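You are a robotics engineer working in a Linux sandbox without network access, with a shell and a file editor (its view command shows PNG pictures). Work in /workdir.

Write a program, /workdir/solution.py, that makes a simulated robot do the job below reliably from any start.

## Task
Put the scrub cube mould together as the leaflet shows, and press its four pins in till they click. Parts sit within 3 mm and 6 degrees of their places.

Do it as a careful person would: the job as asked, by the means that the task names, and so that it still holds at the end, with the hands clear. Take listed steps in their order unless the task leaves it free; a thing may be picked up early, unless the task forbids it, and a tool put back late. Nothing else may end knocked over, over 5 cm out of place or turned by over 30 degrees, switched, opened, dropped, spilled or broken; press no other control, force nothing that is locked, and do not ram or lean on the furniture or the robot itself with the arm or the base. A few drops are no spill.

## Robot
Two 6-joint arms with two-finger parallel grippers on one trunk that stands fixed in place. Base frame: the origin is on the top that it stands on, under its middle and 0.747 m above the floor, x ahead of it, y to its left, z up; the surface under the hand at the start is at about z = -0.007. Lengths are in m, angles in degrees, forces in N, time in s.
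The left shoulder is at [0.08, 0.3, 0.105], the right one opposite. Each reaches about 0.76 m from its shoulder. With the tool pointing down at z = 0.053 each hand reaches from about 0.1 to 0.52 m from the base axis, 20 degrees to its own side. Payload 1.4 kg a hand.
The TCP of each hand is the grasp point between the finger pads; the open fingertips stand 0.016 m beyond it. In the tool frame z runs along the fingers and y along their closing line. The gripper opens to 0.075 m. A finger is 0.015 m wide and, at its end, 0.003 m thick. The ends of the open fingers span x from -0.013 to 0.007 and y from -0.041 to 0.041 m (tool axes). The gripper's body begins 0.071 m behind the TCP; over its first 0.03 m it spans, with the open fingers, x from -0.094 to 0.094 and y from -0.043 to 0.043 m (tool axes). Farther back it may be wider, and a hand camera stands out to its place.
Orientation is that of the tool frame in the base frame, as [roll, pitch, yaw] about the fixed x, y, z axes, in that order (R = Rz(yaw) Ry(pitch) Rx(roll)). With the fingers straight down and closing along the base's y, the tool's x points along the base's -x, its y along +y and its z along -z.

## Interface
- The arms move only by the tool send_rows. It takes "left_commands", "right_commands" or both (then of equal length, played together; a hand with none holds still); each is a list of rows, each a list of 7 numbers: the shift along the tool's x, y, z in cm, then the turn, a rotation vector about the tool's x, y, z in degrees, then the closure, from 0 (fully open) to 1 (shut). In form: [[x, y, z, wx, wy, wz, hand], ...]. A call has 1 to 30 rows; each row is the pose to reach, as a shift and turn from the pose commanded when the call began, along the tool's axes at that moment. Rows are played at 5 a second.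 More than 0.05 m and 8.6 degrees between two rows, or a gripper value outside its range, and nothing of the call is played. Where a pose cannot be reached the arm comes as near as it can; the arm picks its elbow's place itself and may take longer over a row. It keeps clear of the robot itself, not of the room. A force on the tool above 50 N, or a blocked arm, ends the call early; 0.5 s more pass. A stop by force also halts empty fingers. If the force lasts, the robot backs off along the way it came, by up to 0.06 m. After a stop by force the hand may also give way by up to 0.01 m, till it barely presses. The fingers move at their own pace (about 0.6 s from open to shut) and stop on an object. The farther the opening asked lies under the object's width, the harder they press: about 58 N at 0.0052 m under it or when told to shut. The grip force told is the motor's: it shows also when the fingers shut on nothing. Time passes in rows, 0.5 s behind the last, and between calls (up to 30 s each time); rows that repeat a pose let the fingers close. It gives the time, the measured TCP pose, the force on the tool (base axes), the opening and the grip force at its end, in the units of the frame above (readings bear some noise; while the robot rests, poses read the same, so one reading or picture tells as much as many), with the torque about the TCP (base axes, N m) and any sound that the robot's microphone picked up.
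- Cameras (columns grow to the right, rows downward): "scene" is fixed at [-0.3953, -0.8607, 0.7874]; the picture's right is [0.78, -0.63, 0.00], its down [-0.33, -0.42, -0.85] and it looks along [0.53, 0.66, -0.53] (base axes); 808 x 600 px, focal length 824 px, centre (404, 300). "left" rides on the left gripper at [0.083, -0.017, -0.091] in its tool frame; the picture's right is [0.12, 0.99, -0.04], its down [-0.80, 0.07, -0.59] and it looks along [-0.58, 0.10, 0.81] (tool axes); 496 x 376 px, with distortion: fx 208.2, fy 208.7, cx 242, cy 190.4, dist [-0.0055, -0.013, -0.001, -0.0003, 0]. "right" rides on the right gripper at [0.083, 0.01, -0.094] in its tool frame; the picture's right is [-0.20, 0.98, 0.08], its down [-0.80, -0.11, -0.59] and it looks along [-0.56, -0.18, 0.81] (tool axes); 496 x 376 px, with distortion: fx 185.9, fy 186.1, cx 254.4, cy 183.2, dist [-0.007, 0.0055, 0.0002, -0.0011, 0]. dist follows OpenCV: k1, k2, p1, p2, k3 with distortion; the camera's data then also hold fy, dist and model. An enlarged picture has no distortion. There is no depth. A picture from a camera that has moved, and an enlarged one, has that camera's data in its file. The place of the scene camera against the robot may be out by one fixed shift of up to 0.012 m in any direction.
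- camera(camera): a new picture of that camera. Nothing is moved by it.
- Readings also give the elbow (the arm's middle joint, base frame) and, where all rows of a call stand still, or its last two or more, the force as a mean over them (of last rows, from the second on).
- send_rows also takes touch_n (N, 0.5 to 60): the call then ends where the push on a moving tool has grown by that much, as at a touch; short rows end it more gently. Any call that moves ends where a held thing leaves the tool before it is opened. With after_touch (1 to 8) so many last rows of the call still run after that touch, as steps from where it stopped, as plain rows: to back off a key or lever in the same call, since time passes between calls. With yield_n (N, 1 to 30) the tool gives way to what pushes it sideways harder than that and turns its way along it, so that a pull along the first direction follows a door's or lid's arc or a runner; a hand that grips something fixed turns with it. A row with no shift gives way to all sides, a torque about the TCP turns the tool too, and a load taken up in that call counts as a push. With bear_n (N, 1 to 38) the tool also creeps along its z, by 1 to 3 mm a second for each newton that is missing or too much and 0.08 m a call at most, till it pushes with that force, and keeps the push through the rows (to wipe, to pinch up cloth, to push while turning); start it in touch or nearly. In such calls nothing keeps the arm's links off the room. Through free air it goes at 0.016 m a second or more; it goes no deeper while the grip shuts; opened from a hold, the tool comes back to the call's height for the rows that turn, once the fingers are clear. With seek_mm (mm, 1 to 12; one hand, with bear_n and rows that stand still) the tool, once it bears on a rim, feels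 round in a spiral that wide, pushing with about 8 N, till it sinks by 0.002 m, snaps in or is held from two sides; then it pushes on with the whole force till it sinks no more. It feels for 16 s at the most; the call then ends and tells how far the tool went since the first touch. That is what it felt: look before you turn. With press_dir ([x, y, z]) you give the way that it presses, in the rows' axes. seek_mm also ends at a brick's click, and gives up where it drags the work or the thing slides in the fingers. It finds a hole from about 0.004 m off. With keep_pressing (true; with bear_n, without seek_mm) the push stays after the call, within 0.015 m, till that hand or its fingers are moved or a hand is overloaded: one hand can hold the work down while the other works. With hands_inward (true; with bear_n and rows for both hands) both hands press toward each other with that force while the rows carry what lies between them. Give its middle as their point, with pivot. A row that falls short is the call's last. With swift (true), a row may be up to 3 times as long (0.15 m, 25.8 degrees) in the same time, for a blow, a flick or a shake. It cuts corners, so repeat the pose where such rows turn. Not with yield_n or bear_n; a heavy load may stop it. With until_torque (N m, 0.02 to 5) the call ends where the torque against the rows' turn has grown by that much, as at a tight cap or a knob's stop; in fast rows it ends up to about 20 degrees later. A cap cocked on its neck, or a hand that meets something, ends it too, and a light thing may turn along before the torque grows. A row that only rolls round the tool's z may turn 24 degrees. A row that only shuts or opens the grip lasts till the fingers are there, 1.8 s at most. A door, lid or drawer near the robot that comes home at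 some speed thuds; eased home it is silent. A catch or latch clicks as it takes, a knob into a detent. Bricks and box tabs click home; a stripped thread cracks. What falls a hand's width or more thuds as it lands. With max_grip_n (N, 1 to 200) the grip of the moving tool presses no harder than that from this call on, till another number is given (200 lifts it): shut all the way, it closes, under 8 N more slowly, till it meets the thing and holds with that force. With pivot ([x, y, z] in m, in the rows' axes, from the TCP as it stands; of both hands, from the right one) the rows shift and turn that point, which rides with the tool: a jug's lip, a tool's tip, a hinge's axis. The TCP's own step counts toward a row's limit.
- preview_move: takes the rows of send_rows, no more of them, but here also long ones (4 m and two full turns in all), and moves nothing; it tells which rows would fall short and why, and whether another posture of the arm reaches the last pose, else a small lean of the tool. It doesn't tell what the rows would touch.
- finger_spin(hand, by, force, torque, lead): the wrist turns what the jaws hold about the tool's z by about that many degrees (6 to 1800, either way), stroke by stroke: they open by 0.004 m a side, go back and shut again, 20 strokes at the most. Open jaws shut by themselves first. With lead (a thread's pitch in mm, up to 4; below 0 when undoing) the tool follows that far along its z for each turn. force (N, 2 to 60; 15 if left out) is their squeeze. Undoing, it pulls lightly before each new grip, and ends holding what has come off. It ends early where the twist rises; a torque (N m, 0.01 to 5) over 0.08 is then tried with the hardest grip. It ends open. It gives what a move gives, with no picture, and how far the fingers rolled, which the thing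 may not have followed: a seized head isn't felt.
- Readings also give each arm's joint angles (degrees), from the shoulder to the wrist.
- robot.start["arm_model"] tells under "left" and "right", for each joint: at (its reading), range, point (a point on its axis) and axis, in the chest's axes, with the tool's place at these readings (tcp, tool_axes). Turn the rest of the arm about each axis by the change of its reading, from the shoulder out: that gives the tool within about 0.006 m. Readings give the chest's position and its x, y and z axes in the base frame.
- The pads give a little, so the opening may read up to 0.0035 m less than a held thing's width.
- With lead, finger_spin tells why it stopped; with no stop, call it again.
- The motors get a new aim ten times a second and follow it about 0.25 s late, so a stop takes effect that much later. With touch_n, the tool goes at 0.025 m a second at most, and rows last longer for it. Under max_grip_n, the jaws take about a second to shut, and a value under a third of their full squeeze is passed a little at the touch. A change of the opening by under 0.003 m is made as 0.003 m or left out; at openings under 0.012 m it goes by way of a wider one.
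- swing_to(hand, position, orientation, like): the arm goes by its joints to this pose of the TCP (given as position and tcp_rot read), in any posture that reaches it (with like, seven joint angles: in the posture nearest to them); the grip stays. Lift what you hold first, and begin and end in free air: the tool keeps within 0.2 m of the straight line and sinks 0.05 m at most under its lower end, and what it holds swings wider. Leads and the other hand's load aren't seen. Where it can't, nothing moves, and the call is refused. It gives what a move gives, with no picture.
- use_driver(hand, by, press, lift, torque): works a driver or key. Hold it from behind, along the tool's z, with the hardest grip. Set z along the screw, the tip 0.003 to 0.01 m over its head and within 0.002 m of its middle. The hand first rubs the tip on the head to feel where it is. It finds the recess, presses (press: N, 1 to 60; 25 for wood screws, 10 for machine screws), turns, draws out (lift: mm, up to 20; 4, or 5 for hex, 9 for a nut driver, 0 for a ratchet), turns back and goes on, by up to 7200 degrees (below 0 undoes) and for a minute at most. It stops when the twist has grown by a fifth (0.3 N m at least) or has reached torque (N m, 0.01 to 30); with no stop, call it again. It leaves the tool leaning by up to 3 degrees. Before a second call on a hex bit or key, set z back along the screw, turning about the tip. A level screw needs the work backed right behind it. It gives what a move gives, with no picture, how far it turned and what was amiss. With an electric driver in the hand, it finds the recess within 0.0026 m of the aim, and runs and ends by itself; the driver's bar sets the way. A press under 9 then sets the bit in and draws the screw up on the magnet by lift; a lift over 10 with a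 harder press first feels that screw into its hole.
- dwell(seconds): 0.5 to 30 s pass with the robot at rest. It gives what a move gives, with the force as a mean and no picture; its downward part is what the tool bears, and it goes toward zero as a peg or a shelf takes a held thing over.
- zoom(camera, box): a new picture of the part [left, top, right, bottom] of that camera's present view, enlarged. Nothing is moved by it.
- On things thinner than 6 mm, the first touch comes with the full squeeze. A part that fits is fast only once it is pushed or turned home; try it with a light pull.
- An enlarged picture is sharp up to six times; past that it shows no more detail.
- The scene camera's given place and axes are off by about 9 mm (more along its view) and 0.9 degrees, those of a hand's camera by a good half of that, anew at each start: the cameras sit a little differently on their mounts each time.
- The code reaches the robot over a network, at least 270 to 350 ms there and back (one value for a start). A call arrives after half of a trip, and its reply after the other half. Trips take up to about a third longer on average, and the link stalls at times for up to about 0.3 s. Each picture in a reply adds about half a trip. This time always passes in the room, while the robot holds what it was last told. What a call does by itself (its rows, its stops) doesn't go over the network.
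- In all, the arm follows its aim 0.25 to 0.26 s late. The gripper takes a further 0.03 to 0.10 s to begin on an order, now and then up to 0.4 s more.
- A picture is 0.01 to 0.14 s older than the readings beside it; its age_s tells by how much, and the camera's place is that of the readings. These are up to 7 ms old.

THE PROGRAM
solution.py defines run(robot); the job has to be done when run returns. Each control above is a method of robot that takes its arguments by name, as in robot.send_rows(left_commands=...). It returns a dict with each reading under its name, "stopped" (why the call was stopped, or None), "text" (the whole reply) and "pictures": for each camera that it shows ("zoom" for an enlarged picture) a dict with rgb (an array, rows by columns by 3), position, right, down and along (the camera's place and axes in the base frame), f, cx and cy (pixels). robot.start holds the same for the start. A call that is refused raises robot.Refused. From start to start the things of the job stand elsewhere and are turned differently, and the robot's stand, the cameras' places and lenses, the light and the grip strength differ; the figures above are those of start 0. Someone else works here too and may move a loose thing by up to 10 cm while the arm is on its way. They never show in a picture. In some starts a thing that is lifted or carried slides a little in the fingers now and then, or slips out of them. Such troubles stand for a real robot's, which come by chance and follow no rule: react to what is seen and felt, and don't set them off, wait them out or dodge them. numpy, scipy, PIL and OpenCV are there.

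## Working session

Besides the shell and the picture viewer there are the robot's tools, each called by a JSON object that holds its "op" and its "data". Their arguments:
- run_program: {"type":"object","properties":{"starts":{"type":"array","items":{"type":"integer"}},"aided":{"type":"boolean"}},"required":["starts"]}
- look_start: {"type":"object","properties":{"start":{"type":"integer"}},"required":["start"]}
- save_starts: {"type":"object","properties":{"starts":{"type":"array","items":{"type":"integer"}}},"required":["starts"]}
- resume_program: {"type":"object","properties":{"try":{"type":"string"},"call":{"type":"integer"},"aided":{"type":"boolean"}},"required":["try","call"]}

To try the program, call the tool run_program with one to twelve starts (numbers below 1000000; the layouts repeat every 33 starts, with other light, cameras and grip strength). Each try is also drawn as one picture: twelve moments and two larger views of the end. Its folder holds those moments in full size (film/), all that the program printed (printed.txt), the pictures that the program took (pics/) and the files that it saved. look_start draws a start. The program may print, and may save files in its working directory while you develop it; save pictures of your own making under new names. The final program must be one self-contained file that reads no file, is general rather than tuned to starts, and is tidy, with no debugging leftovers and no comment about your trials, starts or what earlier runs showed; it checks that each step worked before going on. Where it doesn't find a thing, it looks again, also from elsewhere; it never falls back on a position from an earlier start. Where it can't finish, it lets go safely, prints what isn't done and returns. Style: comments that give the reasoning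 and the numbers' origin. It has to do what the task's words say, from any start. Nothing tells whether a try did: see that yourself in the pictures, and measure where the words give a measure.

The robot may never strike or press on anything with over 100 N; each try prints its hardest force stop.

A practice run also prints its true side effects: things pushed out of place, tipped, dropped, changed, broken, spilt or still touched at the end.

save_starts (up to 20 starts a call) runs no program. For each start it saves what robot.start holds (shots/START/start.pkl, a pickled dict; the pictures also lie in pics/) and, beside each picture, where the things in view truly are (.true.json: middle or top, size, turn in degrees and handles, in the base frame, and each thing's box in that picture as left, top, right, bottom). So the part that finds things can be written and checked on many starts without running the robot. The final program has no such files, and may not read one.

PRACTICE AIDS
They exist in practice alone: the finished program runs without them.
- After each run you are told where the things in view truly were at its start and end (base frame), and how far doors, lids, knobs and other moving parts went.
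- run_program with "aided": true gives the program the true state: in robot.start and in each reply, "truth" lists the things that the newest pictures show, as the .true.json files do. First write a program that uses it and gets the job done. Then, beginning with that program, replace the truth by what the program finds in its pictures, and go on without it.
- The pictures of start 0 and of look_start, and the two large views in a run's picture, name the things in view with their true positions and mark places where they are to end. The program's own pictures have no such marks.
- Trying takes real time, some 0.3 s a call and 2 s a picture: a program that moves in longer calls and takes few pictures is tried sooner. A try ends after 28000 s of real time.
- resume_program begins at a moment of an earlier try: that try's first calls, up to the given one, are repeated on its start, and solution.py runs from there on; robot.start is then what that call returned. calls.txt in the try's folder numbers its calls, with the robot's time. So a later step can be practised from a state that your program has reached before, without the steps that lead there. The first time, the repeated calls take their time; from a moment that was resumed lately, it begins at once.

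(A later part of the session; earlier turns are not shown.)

```bash
cd /workdir && ls && wc -l src/*.py && cat src/a_kin.py src/b_shapes.py
```

```text
__pycache__
build.sh
dev.py
exp
mont.py
pics
runs
shots
solution.py
src
start0
tab.py
v
   84 src/a_kin.py
  168 src/b_shapes.py
  197 src/c_vision.py
  202 src/d_arm.py
  102 src/e_room.py
  145 src/f_find.py
  142 src/g_bench.py
  114 src/h_plates.py
   46 src/z_log.py
 1200 total
"""Put the scrub cube mould together and press its four pins home.

The fits are closer than the arms' readings are true, so the hand cameras do the measuring. Edge models of the
parts are fitted to the pictures: first the base's, from several sides, which tells how each arm errs; then each
part's before it is gripped; then the held part's and the mould's in one picture, to steer the one into the other.
Lengths are in m and angles in radians unless MM or DEG stands beside them. Poses are 4 x 4 matrices.
"""
import copy
import itertools
import math
from typing import NamedTuple

import cv2
import numpy as np
from numpy.linalg import inv
from scipy.optimize import least_squares
from scipy.spatial.transform import Rotation

MM, DEG = 0.001, math.pi / 180
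X, Y, Z = 0, 1, 2


class Setback(Exception):
    """A step has not worked; it may on another attempt."""


# ---------------------------------------------------------------- poses

def norm(v):
    return np.linalg.norm(v, axis=-1)


def unit(v):
    return np.asarray(v, float) / np.expand_dims(norm(v) + 1e-12, -1)


def frame(axes=np.eye(3), origin=(0, 0, 0)):
    pose = np.zeros(np.broadcast_shapes(np.shape(axes)[:-2], np.shape(origin)[:-1]) + (4, 4))
    pose[..., :3, :3], pose[..., :3, 3], pose[..., 3, 3] = axes, origin, 1
    return pose


def shift(x=0.0, y=0.0, z=0.0):
    return frame(origin=np.stack(np.broadcast_arrays(x, y, z), -1))


def turn(axis, angle):
    pose = frame(origin=np.zeros(np.shape(angle) + (3,)))
    i, j = (axis + 1) % 3, (axis + 2) % 3
    pose[..., i, i] = pose[..., j, j] = np.cos(angle)
    pose[..., j, i], pose[..., i, j] = np.sin(angle), -np.sin(angle)
    return pose


def motion(x):
    """The pose given by a shift and a rotation vector; twist is the reverse."""
    return frame(cv2.Rodrigues(np.array(x[3:6], float))[0], x[:3])


def twist(pose):
    return np.concatenate([pose[..., :3, 3], Rotation.from_matrix(pose[..., :3, :3]).as_rotvec()], -1)


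def nudged(pose, x):
    """The pose shifted along the room's axes and turned about them, round its own origin; gap is the reverse."""
    return frame(motion(x)[:3, :3] @ pose[:3, :3], pose[:3, 3] + x[:3])


def gap(pose, goal):
    return twist(frame(goal[:3, :3] @ pose[:3, :3].T, goal[:3, 3] - pose[:3, 3]))


def apply(pose, points):
    moved = np.asarray(points, float) @ np.swapaxes(pose[..., :3, :3], -1, -2)
    return moved + (pose[:3, 3] if pose.ndim == 2 else pose[..., None, :3, 3])


def grid(*values):
    """Every combination of the values, one array for each argument."""
    return np.array(list(itertools.product(*values)), float).T


def yaw_of(pose):
    return math.atan2(pose[Y, X], pose[X, X])


# ---------------------------------------------------------------- the kit

# Sizes in mm of a kit of scale 1, measured on enlarged pictures; a kit's own scale is found at run time.
# Base: origin in the middle of its top, x along the grooves. Plate: origin in the middle of its foot, x along it.
BASE_HALF = (108.4, 105.4)
BASE_HEIGHT = 18.0
GROOVE_DEPTH = 10.0
CHAMFER = 1.1
GROOVES = [(-63.3, 10.7), (-20.1, 4.7), (20.1, 4.7), (63.3, 10.7)]  # middle, width
GROOVE_HALF_LENGTH = 99.0
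HOLE = (83.4, 88.4)
HOLE_RADIUS = 4.4
NOTCH_DEPTH = 18.3
LEAD_IN = (1.6, 4.0)
UP_NOTCHES = [(-83.4, 11.4), (-40.2, 5.4), (0.0, 5.4), (40.2, 5.4), (83.4, 11.4)]
DOWN_NOTCHES = [(-63.3, 11.2), (-20.1, 5.2), (20.1, 5.2), (63.3, 11.2)]
EAR = (101.4, 10.0, 10.0)  # outer end, half width, height
# Pin: origin in the middle of its head, z toward the head's top. The head's profile is given as (radius, z).
PIN_HEAD = [(7.7, -16.0), (9.0, -14.0), (9.0, 13.0), (6.9, 16.0)]
PIN_TIP, SHAFT_RADIUS = -35.7, 4.0
TRAY = (115.5, 118.0, 5.0, 8.0)  # half length, half width, heights of the floor and the rim
TRAY_SLOTS = (-40.0, 3.0, 46.0, 89.0)
RACK = (-88.0, 90.0, 11.0, 29.0)  # middle, half length, half width, top
# In the leaflet's order: colour, half length, thickness, height, whether the notches open upward, whether it has ears.
PLATES = {"side wall": ("purple", 98.4, 10.0, 46.0, True, False), "long divider": ("green", 98.4, 4.0, 46.0, True, False),
          "end wall": ("blue", 75.3, 10.0, 36.0, False, True), "cross divider": ("yellow", 75.3, 4.0, 36.0, False, False)}


class Shape:
    """Points along a part's edges, each with the two faces that meet there; boxes that fill it; hulls that hold it."""

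    def __init__(self, name, colour, scale):
        self.name, self.colour, self.unit = name, colour, scale * MM
        self.rows, self.boxes, self.hulls = [], [], []

    def edge(self, a, b, n1, n2, convex=True, spacing=2.5):
        a, b, n1, n2 = (np.array(v, float) for v in (a, b, n1, n2))
        n1, n2, along = unit(n1), unit(n2), unit(b - a)
        sign = -1.0 if convex else 1.0
        into1, into2 = sign * unit(n2 - n1 * (n1 @ n2)), sign * unit(n1 - n2 * (n1 @ n2))
        count = max(1, round(norm(b - a) / spacing))
        for k in range(count):
            self.rows.append([(a + (b - a) * (k + 0.5) / count) * self.unit, along, n1, n2, into1, into2])

    def prism(self, outline, half):
        """A plate with this anticlockwise x-z outline, from y = -half to half."""
        outline = np.array(outline, float)
        steps = np.roll(outline, -1, 0) - outline
        normals = [(dz, 0, -dx) for dx, dz in steps]
        for i, (x, z) in enumerate(outline):
            x2, z2 = outline[i] + steps[i]
            for side in (-1, 1):
                self.edge((x, side * half, z), (x2, side * half, z2), normals[i], (0, side, 0))
            convex = steps[i - 1][0] * steps[i][1] > steps[i - 1][1] * steps[i][0]
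            self.edge((x, 0.7 - half, z), (x, half - 0.7, z), normals[i - 1], normals[i], convex, 1.0)

    def mouth(self, corners, top, spacing=2.5):
        """A chamfered opening in a top face; corners run anticlockwise round its bore."""
        for a, b in zip(corners, np.roll(corners, -1, 0)):
            inward = unit([a[1] - b[1], b[0] - a[0], 0])
            slope = inward + (0, 0, 1)
            self.edge((*a, top - CHAMFER), (*b, top - CHAMFER), slope, inward, True, spacing)
            self.edge((*a, top) - CHAMFER * inward, (*b, top) - CHAMFER * inward, (0, 0, 1), slope, True, spacing)

    def hole(self, x, y, top):
        turn = np.linspace(0, 2 * np.pi, 20, endpoint=False)
        self.mouth(np.c_[x + HOLE_RADIUS * np.cos(turn), y + HOLE_RADIUS * np.sin(turn)], top)

    def finish(self):
        self.points, self.along, self.n1, self.n2, self.into1, self.into2 = np.reshape(self.rows, (-1, 6, 3)).swapaxes(0, 1)
        self.boxes, self.hulls = (np.reshape(boxes, (-1, 2, 3)) * self.unit for boxes in (self.boxes, self.hulls))
        return self


def base_shape(scale):
    shape = Shape("base", "white", scale)
    a, b = BASE_HALF
    for side in (-1, 1):
        shape.edge((-a, side * b, 0), (a, side * b, 0), (0, 0, 1), (0, side, 0))
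        shape.edge((side * a, -b, 0), (side * a, b, 0), (0, 0, 1), (side, 0, 0))
        for other in (-1, 1):
            shape.hole(side * HOLE[0], other * HOLE[1], 0)
    for y, width in GROOVES:
        shape.mouth(np.array([(-1, -1), (1, -1), (1, 1), (-1, 1)]) * (GROOVE_HALF_LENGTH, width / 2) + (0, y), 0, 3.5)
    shape.boxes.append([(-a, -b, -BASE_HEIGHT), (a, b, -CHAMFER)])
    shape.hulls.append([(-a, -b, -BASE_HEIGHT), (a, b, 0)])
    return shape.finish()


def plate_shape(name, scale):
    colour, half_length, thickness, height, notches_up, ears = PLATES[name]
    shape = Shape(name, colour, scale)
    half = thickness / 2
    outline, left = [(-half_length, 0)], -half_length
    boxes = [(-half_length, half_length, NOTCH_DEPTH, height)]
    for x, width in UP_NOTCHES if notches_up else DOWN_NOTCHES:
        a, b = x - width / 2, x + width / 2
        outline += [(a - LEAD_IN[0], 0), (a, LEAD_IN[1]), (a, NOTCH_DEPTH), (b, NOTCH_DEPTH), (b, LEAD_IN[1]), (b + LEAD_IN[0], 0)]
        boxes += [(left, a, LEAD_IN[1], NOTCH_DEPTH + 1), (left + LEAD_IN[0], a - LEAD_IN[0], 0, NOTCH_DEPTH)]
        left = b
    boxes += [(left, half_length, LEAD_IN[1], NOTCH_DEPTH + 1), (left + LEAD_IN[0], half_length, 0, NOTCH_DEPTH)]
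    outline += [(half_length, 0), (half_length, height), (-half_length, height)]
    if notches_up:
        outline = [(x, height - z) for x, z in outline[::-1]]
        boxes = [(a, b, height - top, height - foot) for a, b, foot, top in boxes]
    shape.prism(outline, half)
    shape.boxes = [[(a, -half, foot), (b, half, top)] for a, b, foot, top in boxes]
    shape.hulls.append([(-half_length, -half, 0), (half_length, half, height)])
    if ears:
        for a, b in ((-EAR[0], -half_length), (half_length, EAR[0])):
            shape.prism([(a, 0), (b, 0), (b, EAR[2]), (a, EAR[2])], EAR[1])
            shape.hole(math.copysign(HOLE[1], a), 0, EAR[2])
            shape.boxes.append([(a, -EAR[1], 0), (b, EAR[1], EAR[2] - CHAMFER)])
            shape.hulls.append([(a, -EAR[1], 0), (b, EAR[1], EAR[2])])
    shape.half_length, shape.thickness, shape.height = np.array([half_length, thickness, height]) * shape.unit
    return shape.finish()


def pin_shape(scale):
    """Only the red head has edges here; the grey shaft doesn't stand out against the grey tray."""
    shape = Shape("pin", "red", scale)
    rim = [(r, 0, z) for r, z in PIN_HEAD]
    normals = [(0, 0, -1), *[(dz, 0, -dr) for dr, dz in np.diff(PIN_HEAD, axis=0)], (0, 0, 1)]
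    for angle in np.arange(0, 360, 10) * DEG:
        here, following = (apply(turn(Z, angle + step * DEG), rim) for step in (0, 10))
        before, after = (apply(turn(Z, angle + step * DEG), normals) for step in (-5, 5))
        for i in range(len(rim)):
            shape.edge(here[i], following[i], after[i], after[i + 1], spacing=0.7)
            if i:
                shape.edge(here[i - 1], here[i], before[i], after[i], spacing=0.7)
    shape.boxes.append([(-6, -6, -15), (6, 6, 13)])
    shape.hulls += [[(-8.5, -8.5, -16), (8.5, 8.5, 16)], [(-SHAFT_RADIUS, -SHAFT_RADIUS, PIN_TIP), (SHAFT_RADIUS, SHAFT_RADIUS, -16)]]
    shape.thickness = 2 * PIN_HEAD[1][0] * shape.unit
    return shape.finish()


def tray_shape(scale):
    """The tray of the long plates, with its rim, their holders and the pins' rack; x runs along the plates."""
    shape = Shape("tray", None, scale)
    a, b, floor, rim = TRAY
    shape.hulls = [[(-a, -b, 0), (a, b, floor)], [(-RACK[1], RACK[0] - RACK[2], 0), (RACK[1], RACK[0] + RACK[2], RACK[3])],
                   [(-a, -b, 0), (a, 4 - b, rim)], [(-a, b - 4, 0), (a, b, rim)],
                   [(-a, -b, 0), (4 - a, b, rim)], [(a - 4, -b, 0), (a, b, rim)]]
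    shape.hulls += [[(x - 7, y - 8, 0), (x + 7, y + 8, 18)] for x in (-42, 42) for y in TRAY_SLOTS]
    return shape.finish()


def fingertips_shape(width):
    """The ends of the two fingers as their own camera sees them, in the tool's frame."""
    shape = Shape("fingertips", "black", 1.0)
    for side in (-1, 1):
        y = side * width / 2 / MM
        shape.edge((7, y + side * 3.2, 14.5), (7, y + side * 6.8, -6), (1, 0, 0), (0, side, 0.15), spacing=1.5)
        shape.edge((7, y + side, 16), (7, y + side * 2, 16), (1, 0, 0), (0, 0, 1), spacing=0.2)
        shape.edge((5, y, 15.5), (-3, y, 15.5), (0, -side, 0), (0, 0, 1), spacing=1.0)
        shape.edge((-6.3, y, 13), (-21.7, y, -6), (0, -side, 0), (-1, 0, 1), spacing=1.7)
    return shape.finish()


class Part(NamedTuple):
    shape: Shape
    pose: np.ndarray


def hulls_of(parts):
    return [(part.pose, low, high) for part in parts for low, high in part.shape.hulls]
```

```bash
cd /workdir && cat src/c_vision.py src/d_arm.py
```

```text
# ---------------------------------------------------------------- pictures

def colour_strength(rgb, colour):
    """Grows with the light on a face of this colour, and is nil on other colours."""
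    r, g, b = rgb[..., 0], rgb[..., 1], rgb[..., 2]
    if colour == "white":
        strength = (r + g + b) / 3 - 0.7 * (rgb.max(-1) - rgb.min(-1))
    elif colour == "black":
        strength = 255 - rgb.max(-1)
    elif colour == "purple":
        strength = np.minimum(b - g, 4 * (r - g))
    elif colour == "green":
        strength = g - np.maximum(r, b)
    elif colour == "blue":
        strength = np.minimum(b - r, 4 * np.minimum(g - r, b - g))
    elif colour == "yellow":
        strength = np.minimum(r, g) - b
    else:
        strength = r - g - np.abs(g - b)
    return np.maximum(strength, 0)


class Picture:
    def __init__(self, data, gains=(1, 1, 1)):
        self.rgb = data["rgb"].astype(np.float32) * np.float32(gains)
        self.size = np.array(self.rgb.shape[1::-1])
        self.f, self.centre = data["f"], np.array([data["cx"], data["cy"]]) - 0.5
        axes = np.c_[data["right"], data["down"], data["along"]]
        self.pose = frame(Rotation.from_matrix(axes).as_matrix(), data["position"])
        self.hidden = np.zeros(self.rgb.shape[:2], np.uint8)
        self.maps = {}
        self.index = dbg_index()

    def strength(self, colour, blur=0.6):
        if (colour, blur) not in self.maps:
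            self.maps[colour, blur] = colour_strength(cv2.GaussianBlur(self.rgb, (0, 0), blur), colour)
        return self.maps[colour, blur]

    def pixels(self, in_camera):
        return in_camera[..., :2] / np.maximum(in_camera[..., 2:], 0.005) * self.f + self.centre

    def project(self, points):
        return self.pixels(apply(inv(self.pose), points))

    def ray(self, uv):
        return unit(self.pose[:3, :3] @ np.r_[(np.asarray(uv) - self.centre) / self.f, 1.0])

    def hide(self, in_camera, margin):
        """Mark what a convex piece of the gripper covers; the fingertips are about 0.13 m from the camera."""
        hull = cv2.convexHull(np.int32(self.pixels(in_camera).round()))
        cv2.fillConvexPoly(self.hidden, hull, 1)
        cv2.polylines(self.hidden, [hull], True, 1, round(2 * margin / 0.13 * self.f) + 1)

    def shows(self, uv, margin=3):
        inside = np.all((uv > margin) & (uv < self.size - 1 - margin), -1)
        at = np.clip(uv, 0, self.size - 1).round().astype(int)
        return inside & (self.hidden[at[..., 1], at[..., 0]] == 0)


def sample(image, uv):
    flat = np.float32(uv).reshape(-1, uv.shape[-2], 2)
    values = cv2.remap(image, flat, None, cv2.INTER_LINEAR, borderMode=cv2.BORDER_REPLICATE)
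    return values.reshape(uv.shape[:-1] + image.shape[2:])


def blocked(eye, points, boxes):
    """Which sight lines from the eye to the points pass through one of the boxes."""
    rays = points - eye
    rays = np.where(np.abs(rays) < 1e-9, 1e-9, rays)[:, None]
    a, b = (boxes[:, 0] + 0.2 * MM - eye) / rays, (boxes[:, 1] - 0.2 * MM - eye) / rays
    enter, leave = np.minimum(a, b).max(2), np.maximum(a, b).min(2)
    return np.any((enter < leave) & (enter < 1) & (leave > 0), 1)


class Outline:
    """The edge points of a shape that a picture should show, with the way in which its colour falls off at each."""

    def __init__(self, picture, shape, pose, others=()):
        self.picture, self.colour = picture, shape.colour
        eye = apply(inv(pose), picture.pose[:3, 3])
        sight = eye - shape.points
        front1, front2 = (shape.n1 * sight).sum(1) > 0, (shape.n2 * sight).sum(1) > 0
        # Light comes from above: of two visible faces the one that looks more upward is the brighter.
        brighter = (shape.n1 - shape.n2) @ pose[Z, :3]
        convex = (shape.into1 * shape.n2).sum(1) < 0
        use = np.where(front1 & front2, (np.abs(brighter) > 0.5) & (shape.name != "pin"), (front1 | front2) & convex)
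        points = apply(pose, shape.points)
        index = np.flatnonzero(use & picture.shows(picture.project(points)))
        index = index[~blocked(eye, shape.points[index], shape.boxes)]
        for other, other_pose in others:
            # Other parts are taken a little thick, as an edge right beside one can't be told from that part's own.
            boxes = other.boxes + np.array([[-MM], [MM]]) * (other.name != "base")
            index = index[~blocked(apply(inv(other_pose), picture.pose[:3, 3]), apply(inv(other_pose), points[index]), boxes)]
        self.points, points = shape.points[index], points[index]
        self.uv = picture.project(points)
        into = np.where(np.where(front1 & front2, brighter > 0, front1)[:, None], shape.into1, shape.into2)
        along, into = (picture.project(points + MM * way[index] @ pose[:3, :3].T) - self.uv for way in (shape.along, into))
        normals = unit(along[:, ::-1] * (1, -1))
        self.normals = normals * np.where((normals * into).sum(1) > 0, -1, 1)[:, None]

    def match(self, reach):
        """Look up to reach pixels across each edge for the place where the colour falls off most."""
        self.found = np.zeros(len(self.uv), bool)
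        self.target = np.zeros(len(self.uv))
        if len(self.uv) < 5:
            return self
        step = 0.5 if reach <= 6 else 1.0
        offsets = np.arange(-reach - 2 * step, reach + 2.1 * step, step)
        image = self.picture.strength(self.colour, 0.6 if reach <= 6 else 1.2)
        profile = sample(image, self.uv[:, None] + offsets[:, None] * self.normals[:, None])
        fall = (profile[:, :-2] - profile[:, 2:]) / (2 * step)
        middle, offsets = fall[:, 1:-1], offsets[2:-2]
        peaks = np.where((middle >= fall[:, :-2]) & (middle >= fall[:, 2:]), middle, 0)
        best = (peaks * np.exp(-0.7 * (offsets / reach) ** 2)).argmax(1)
        rows = np.arange(len(best))
        a, b, c = fall[rows, best], peaks[rows, best], fall[rows, best + 2]
        shift = offsets[best] + step * np.clip(0.5 * (c - a) / np.maximum(2 * b - a - c, 1e-6), -0.5, 0.5)
        self.found = b > max(2.5, 0.12 * np.percentile(b, 85))
        self.target = (self.uv * self.normals).sum(1) + shift
        return self

    def misses(self, pose):
        """Pixels by which the matched edges are missed with the shape at this pose."""
        return ((self.picture.project(apply(pose, self.points)) * self.normals).sum(1) - self.target)[self.found]


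# Pixels. Neighbouring points of an edge err alike, so each counts for less than its own scatter of 0.3 would say.
EDGE_NOISE = 1.2


def fit(pictures, members, guess, doubts, reach, others=()):
    """Lay the edges of a rigid group of shapes on those in the pictures.

    members and others are lists of (shape, pose), the members' poses in the group's frame; others only hide things.
    doubts tells how far the guess may be out along and about its own axes (mm, degrees), reach how far from the
    guess edges are looked for (mm). Gives the group's pose and the share of its edges that were found there.
    """
    # A seventh unknown is the part of a pixel by which blur and shading make every outline too wide or too narrow.
    prior = np.diag(np.r_[doubts * np.repeat([MM, DEG], 3), 0.5] ** -2.0)
    pixels = reach * MM * max(picture.f / norm(picture.pose[:3, 3] - guess[:3, 3]) for picture in pictures)
    reaches = [*np.geomspace(max(pixels, 3), 2.5, 2 + round(2 * math.log(max(pixels, 3) / 2.5))), 2.5]
    x = np.zeros(7)
    for pixels in reaches:
        placed = [(shape, guess @ motion(x) @ offset) for shape, offset in members]
        outlines = [(Outline(picture, *placed[i], [*placed[:i], *placed[i + 1:], *others]).match(pixels), members[i][1])
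                    for picture in pictures for i in range(len(members))]

        def misses(x):
            pose = guess @ motion(x)
            return np.concatenate([outline.misses(pose @ offset) for outline, offset in outlines]) + x[6]

        for _ in range(3):
            missed = misses(x)
            slopes = np.stack([(misses(x + step) - missed) / 1e-6 for step in 1e-6 * np.eye(7)])
            weighted = slopes / (1 + (2.5 * missed / pixels) ** 2) ** 2 / EDGE_NOISE ** 2
            x -= np.linalg.solve(weighted @ slopes.T + prior, weighted @ missed + prior @ x)
    keep("fit", x=x, uv=[(o.picture.index, o.uv, o.found) for o, _ in outlines])
    return guess @ motion(x), np.sum(1 / (1 + (misses(x) / 1.4) ** 4)) / max(20, sum(len(outline.uv) for outline, _ in outlines))


def best_fit(pictures, shape, guesses, doubts, reach, others=()):
    fits = [fit(pictures, [Part(shape, np.eye(4))], guess, doubts, reach, others) for guess in guesses]
    return max(fits, key=lambda result: result[1])


def sweep(picture, image, height, pitch, yaws, respond, least, count):
    """Search a level plane of the table for a pattern, at these yaws.

    respond gets the image laid on the plane, pitch apart and NaN where unseen, and scores each place. Gives the best
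    places that score more than least and lie well apart, as (score, pose).
    """
    seen = np.where(picture.hidden > 0, np.nan, image).astype(np.float32)
    table = grid(np.arange(TABLE[0][X], TABLE[1][X], 0.02), np.arange(TABLE[0][Y], TABLE[1][Y], 0.02), [height]).T
    table = table[picture.shows(picture.project(table))]
    peaks = []
    for yaw in yaws if len(table) else ():
        corners = apply(turn(Z, -yaw), table)
        plane = turn(Z, yaw) @ frame(origin=corners.min(0) - (0.02, 0.02, 0))
        to_camera = (inv(picture.pose) @ plane)[:3, [X, Y, 3]] * (pitch, pitch, 1)
        to_pixels = np.array([[picture.f, 0, picture.centre[0]], [0, picture.f, picture.centre[1]], [0, 0, 1]]) @ to_camera
        size = ((np.ptp(corners[:, :2], axis=0) + 0.04) / pitch).astype(int)
        scores = respond(cv2.warpPerspective(seen, to_pixels, size, flags=cv2.INTER_LINEAR | cv2.WARP_INVERSE_MAP,
                                             borderValue=math.nan))
        rows, columns = np.nonzero((scores == cv2.dilate(scores, np.ones((9, 25)))) & (scores > least))
        places = apply(plane, np.c_[columns, rows, 0 * rows] * pitch)
        on_table = np.all((places[:, :2] > TABLE[0]) & (places[:, :2] < TABLE[1]), 1)
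        peaks += zip(scores[rows, columns][on_table], places[on_table], itertools.repeat(yaw))
    best = []
    for score, place, yaw in sorted(peaks, key=lambda peak: -peak[0]):
        if len(best) < count and all(np.any(np.abs(apply(inv(pose), place)[:2]) > (0.11, 0.008)) for _, pose in best):
            best.append((score, shift(*place) @ turn(Z, yaw)))
    return best


TABLE = ((0.05, -0.6), (0.5, 0.75))  # the part of the table that the arms reach, short of the leaflet


# ---------------------------------------------------------------- the arms

# From arm_model, with the upper arm upright, the forearm level and the tool down: for each joint the step from the
# joint before, its axis, and its reading in that posture. The seven readings include one of a joint that isn't there.
JOINTS = [0, 1, 3, 4, 5, 6]
SHOULDER_REACH, UPPER_ARM, FOREARM, WRIST_DROP = 0.02, 0.264, (0.245, 0.060), 0.074
LINKS = [(shift(), Z), (shift(x=SHOULDER_REACH), Y), (shift(z=UPPER_ARM), Y), (shift(FOREARM[0], 0, FOREARM[1]), Y),
         (shift(z=-WRIST_DROP), X), (shift(), Z)]
UPRIGHT = np.array([0, 0, 90, 90, 90, 0]) * DEG
WRIST_TO_TOOL = shift(-0.044, 0, -0.1663) @ turn(Y, math.pi)
FULL_OPENING = 0.075
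FINGERTIP = 0.016
# The links' weights (link, centre, kg) are estimates; how far each joint sags beyond its reading for each N m of
# their torque was fitted to hand-camera pictures of the base.
WEIGHTS = [(1, (0, 0, 0.132), 1.2), (2, (0.122, 0, 0.03), 0.9), (3, (0.04, 0, -0.074), 0.45), (4, (0, 0, -0.035), 0.35),
           (5, (0, 0, -0.086), 0.6)]
SAG = np.array([0, 0.08, 0.08, 0.38, 0.8, 0]) * DEG


class Arm:
    """One arm. Poses given to it and told by it are true ones, as far as its calibration knows."""

    def __init__(self, robot, hand):
        self.robot, self.hand = robot, hand
        start, side = robot.start, 1 if hand == "left" else -1
        model = start["arm_model"][hand]
        self.senses = np.array([-side, 1, 1, 1, side, side])
        self.limits = np.array(model["range"])[JOINTS] * DEG
        self.shoulder = shift(model["point"][0][X], model["point"][0][Y], start["chest position"][Z])
        self.joint_errors, self.mount_error, self.foot_error = np.zeros(6), np.eye(4), np.eye(4)
        self.calibrated, self.gains = False, np.ones(3)
        self.opening, self.held, self.hold = FULL_OPENING, None, None  # hold: the held part's pose in the tool
        self.read(start)
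        self.command = None
        self.lens = Picture(start["pictures"][hand])
        self.told_mount = inv(self.reading) @ self.lens.pose

    def links(self, joints):
        """The frames of the six links and of the tool."""
        angles, frames = (joints - UPRIGHT) * self.senses, [self.shoulder]
        for i, (step, axis) in enumerate(LINKS):
            frames.append(frames[-1] @ step @ turn(axis, angles[..., i]))
        return frames[1:] + [frames[-1] @ WRIST_TO_TOOL]

    def pose_at(self, joints):
        return self.links(joints)[-1]

    def joints_for(self, pose):
        """The one posture, elbow up, that the joints' ranges may allow; NaN where the arm is too short."""
        wrist = inv(self.shoulder) @ pose @ inv(WRIST_TO_TOOL)
        heading = np.arctan2(wrist[..., Y, 3], wrist[..., X, 3])
        w = turn(Z, -heading) @ wrist
        pitch, roll = np.arctan2(w[..., 0, 2], w[..., 2, 2]), -np.arcsin(np.clip(w[..., 1, 2], -1, 1))
        spin = np.arctan2(w[..., 1, 0], w[..., 1, 1])
        out, up = w[..., X, 3] - SHOULDER_REACH + WRIST_DROP * np.sin(pitch), w[..., Z, 3] + WRIST_DROP * np.cos(pitch)
        span = np.hypot(out, up)
        cosine = (UPPER_ARM ** 2 + span ** 2 - norm(FOREARM) ** 2) / (2 * UPPER_ARM * span)
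        upper = np.arctan2(out, up) - np.where(np.abs(cosine) < 1, np.arccos(np.clip(cosine, -1, 1)), np.nan)
        fore = math.atan2(FOREARM[1], FOREARM[0]) - np.arctan2(up - UPPER_ARM * np.cos(upper), out - UPPER_ARM * np.sin(upper))
        return np.stack([heading, upper, fore - upper, pitch - fore, roll, spin], -1) * self.senses + UPRIGHT

    def slack(self, joints):
        """How far a true posture is from the nearest end of a joint's range."""
        read = joints - self.joint_errors
        return np.nan_to_num(np.minimum(read - self.limits[:, 0], self.limits[:, 1] - read).min(-1), nan=-1.0)

    def torques(self, joints, loads):
        """The torques about the joints from forces on the links, each given as (link, point in it, force)."""
        links, torques = self.links(joints), np.zeros(6)
        origins = np.array([link[:3, 3] for link in links[:6]])
        axes = np.array([link[:3, axis] for link, (_, axis) in zip(links, LINKS)]) * self.senses[:, None]
        for link, point, force in loads:
            torques += (np.cross(apply(links[link], point) - origins, force) * axes).sum(1) * (np.arange(6) <= link)
        return torques

    def sag(self, joints):
        return SAG * self.torques(joints, [(link, centre, (0, 0, -9.81 * mass)) for link, centre, mass in WEIGHTS])

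    @property
    def joints(self):
        read = self.joints_for(self.reading)
        return read + self.joint_errors + self.sag(read)

    @property
    def pose(self):
        return self.pose_at(self.joints)

    @property
    def mount(self):
        return self.told_mount @ self.mount_error

    def reading_for(self, joints):
        read = joints - self.joint_errors
        return self.pose_at(read - self.sag(read))

    def read(self, reply):
        axes = Rotation.from_euler("xyz", reply[self.hand + "_tcp_rot"], degrees=True).as_matrix()
        self.reading = self.foot_error @ frame(axes, reply[self.hand + "_position"])
        self.width, self.force = reply[self.hand + "_gripper_width"], np.array(reply[self.hand + "_force"])
        self.reply = reply

    def anchor(self):
        """Rows count from the commanded pose, which isn't told, at the start or after a stop; this sets it."""
        self.command, told = self.reading, inv(self.foot_error) @ self.reading
        angles = Rotation.from_matrix(told[:3, :3]).as_euler("xyz", degrees=True)
        self.read(self.robot.swing_to(hand=self.hand, position=told[:3, 3].tolist(), orientation=angles.tolist()))

    def restand(self, change):
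        """Take it that the whole arm stands this much elsewhere on the table."""
        self.foot_error, self.shoulder, self.reading, self.command = (
            change @ pose for pose in (self.foot_error, self.shoulder, self.reading, self.command))

    def play(self, commands, **options):
        """Send these commanded poses as rows."""
        if self.command is None:
            self.anchor()
        # Twenty rows turn by less than half a turn, so their rotation vectors don't wrap round.
        for first in range(0, len(commands), 20):
            part = np.array(commands[first:first + 20])
            steps = twist(inv(self.command) @ part)
            rows = np.c_[steps[:, :3] * 100, steps[:, 3:] / DEG, np.full(len(part), 1 - self.opening / FULL_OPENING)]
            self.read(self.robot.send_rows(**{self.hand + "_commands": rows.tolist()}, **options))
            self.command = part[-1]
            if self.reply["stopped"] or "out of reach" in self.reply["text"]:
                dbg("STOP", self.reply["stopped"], [l for l in self.reply["text"].split("\n") if not l.startswith(("left_", "right_", "chest", "time"))])
                self.command = None
                raise Setback(f"the {self.hand} arm was stopped: {self.reply['stopped'] or 'out of reach'}")

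    def steps(self, start, end, length=0.03, angle=7 * DEG):
        """Postures on the joints' straight way, with the tool moving no farther than this between them."""
        poses = self.pose_at(np.linspace(start, end, 11))
        moves = twist(inv(poses[:-1]) @ poses[1:])
        count = math.ceil(10 * max(norm(moves[:, :3]).max() / length, norm(moves[:, 3:]).max() / angle) + 1e-6)
        return np.linspace(start, end, count + 1)[1:]

    def follow(self, postures):
        way = np.concatenate([self.steps(a, b) for a, b in zip([self.joints] + postures, postures)])
        self.play([self.reading_for(joints) for joints in (*way, way[-1], way[-1])])

    def slide(self, goal, step=0.012, **options):
        """Go straight to a nearby pose."""
        start = self.pose
        way = gap(start, goal)
        count = math.ceil(max(norm(way[:3]) / step, norm(way[3:]) / (5 * DEG)) + 1e-6)
        postures = self.joints_for(np.array([nudged(start, way * k / count) for k in range(1, count + 1)]))
        if np.isnan(postures).any():
            raise Setback(f"the {self.hand} arm doesn't reach")
        self.play([self.reading_for(joints) for joints in postures], **options)

    def nudge(self, way, rows=1):
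        """Move the command by this much, keeping the lead that it has on the sticking joints."""
        self.play([nudged(self.command, np.asarray(way) * k / rows) for k in range(1, rows + 1)])

    def settle(self, goal):
        """Make up for the millimetres by which friction keeps the tool from its command."""
        for _ in range(4):
            way = gap(self.pose, goal)
            if norm(way[:2]) < 0.8 * MM and abs(way[Z]) < 1.2 * MM:
                return
            if norm(way[:3]) > 7 * MM:
                raise Setback(f"the {self.hand} hand has met something")
            self.nudge(way)

    def set_opening(self, opening, **options):
        if self.command is None:
            self.anchor()
        self.opening = opening
        self.play([self.command] * 3, **options)

    def look(self, around=None):
        """A picture without distortion; enlarged to show little more than these points, if any are given."""
        size = self.lens.size
        low, high = np.zeros(2), size
        if around is not None:
            uv = self.lens.pixels(apply(inv(self.pose @ self.mount), around))
            part = size * np.clip(((np.ptp(uv, axis=0) + 30) / size).max(), 1 / 3, 1)
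            low = np.clip((uv.min(0) + uv.max(0) - part) / 2, 0, size - part)
            high = low + part
        reply = self.robot.zoom(camera=self.hand, box=[int(v) for v in (*low, *high)])
        picture = Picture(reply["pictures"]["zoom"], self.gains)
        self.reading = self.foot_error @ picture.pose @ inv(self.told_mount)
        picture.pose = self.pose @ self.mount
        for piece in gripper_pieces(self.width):
            picture.hide(apply(inv(self.mount), piece), 1.5 * MM if self.calibrated else 6 * MM)
        keep("pic", pose=picture.pose, gains=self.gains, mount=self.mount, width=self.width, hand=self.hand)
        return picture


def finger_section(z):
    """A finger at this z of the tool, measured on pictures (mm): its front, its back and its thickness."""
    return 7.0, np.interp(z, (-63, -52, -10, 16), (-88, -88, -27, -4)), np.interp(z, (-63, -53, -11, 16), (24, 24, 7.7, 3))


def gripper_pieces(width):
    """The corners of convex pieces that make up what the hand's camera sees of its gripper."""
    pieces = [grid((-92, 11), (-50, 50), (-88, -58)).T * MM]
    for side, ends in itertools.product((-1, 1), ((16, -11), (-11, -53, -63))):
        pieces.append(np.array([(x, side * (width / 2 / MM + y), z) for z in ends for x in finger_section(z)[:2]
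                                for y in (0, finger_section(z)[2] + 1)]) * MM)
    return pieces
```

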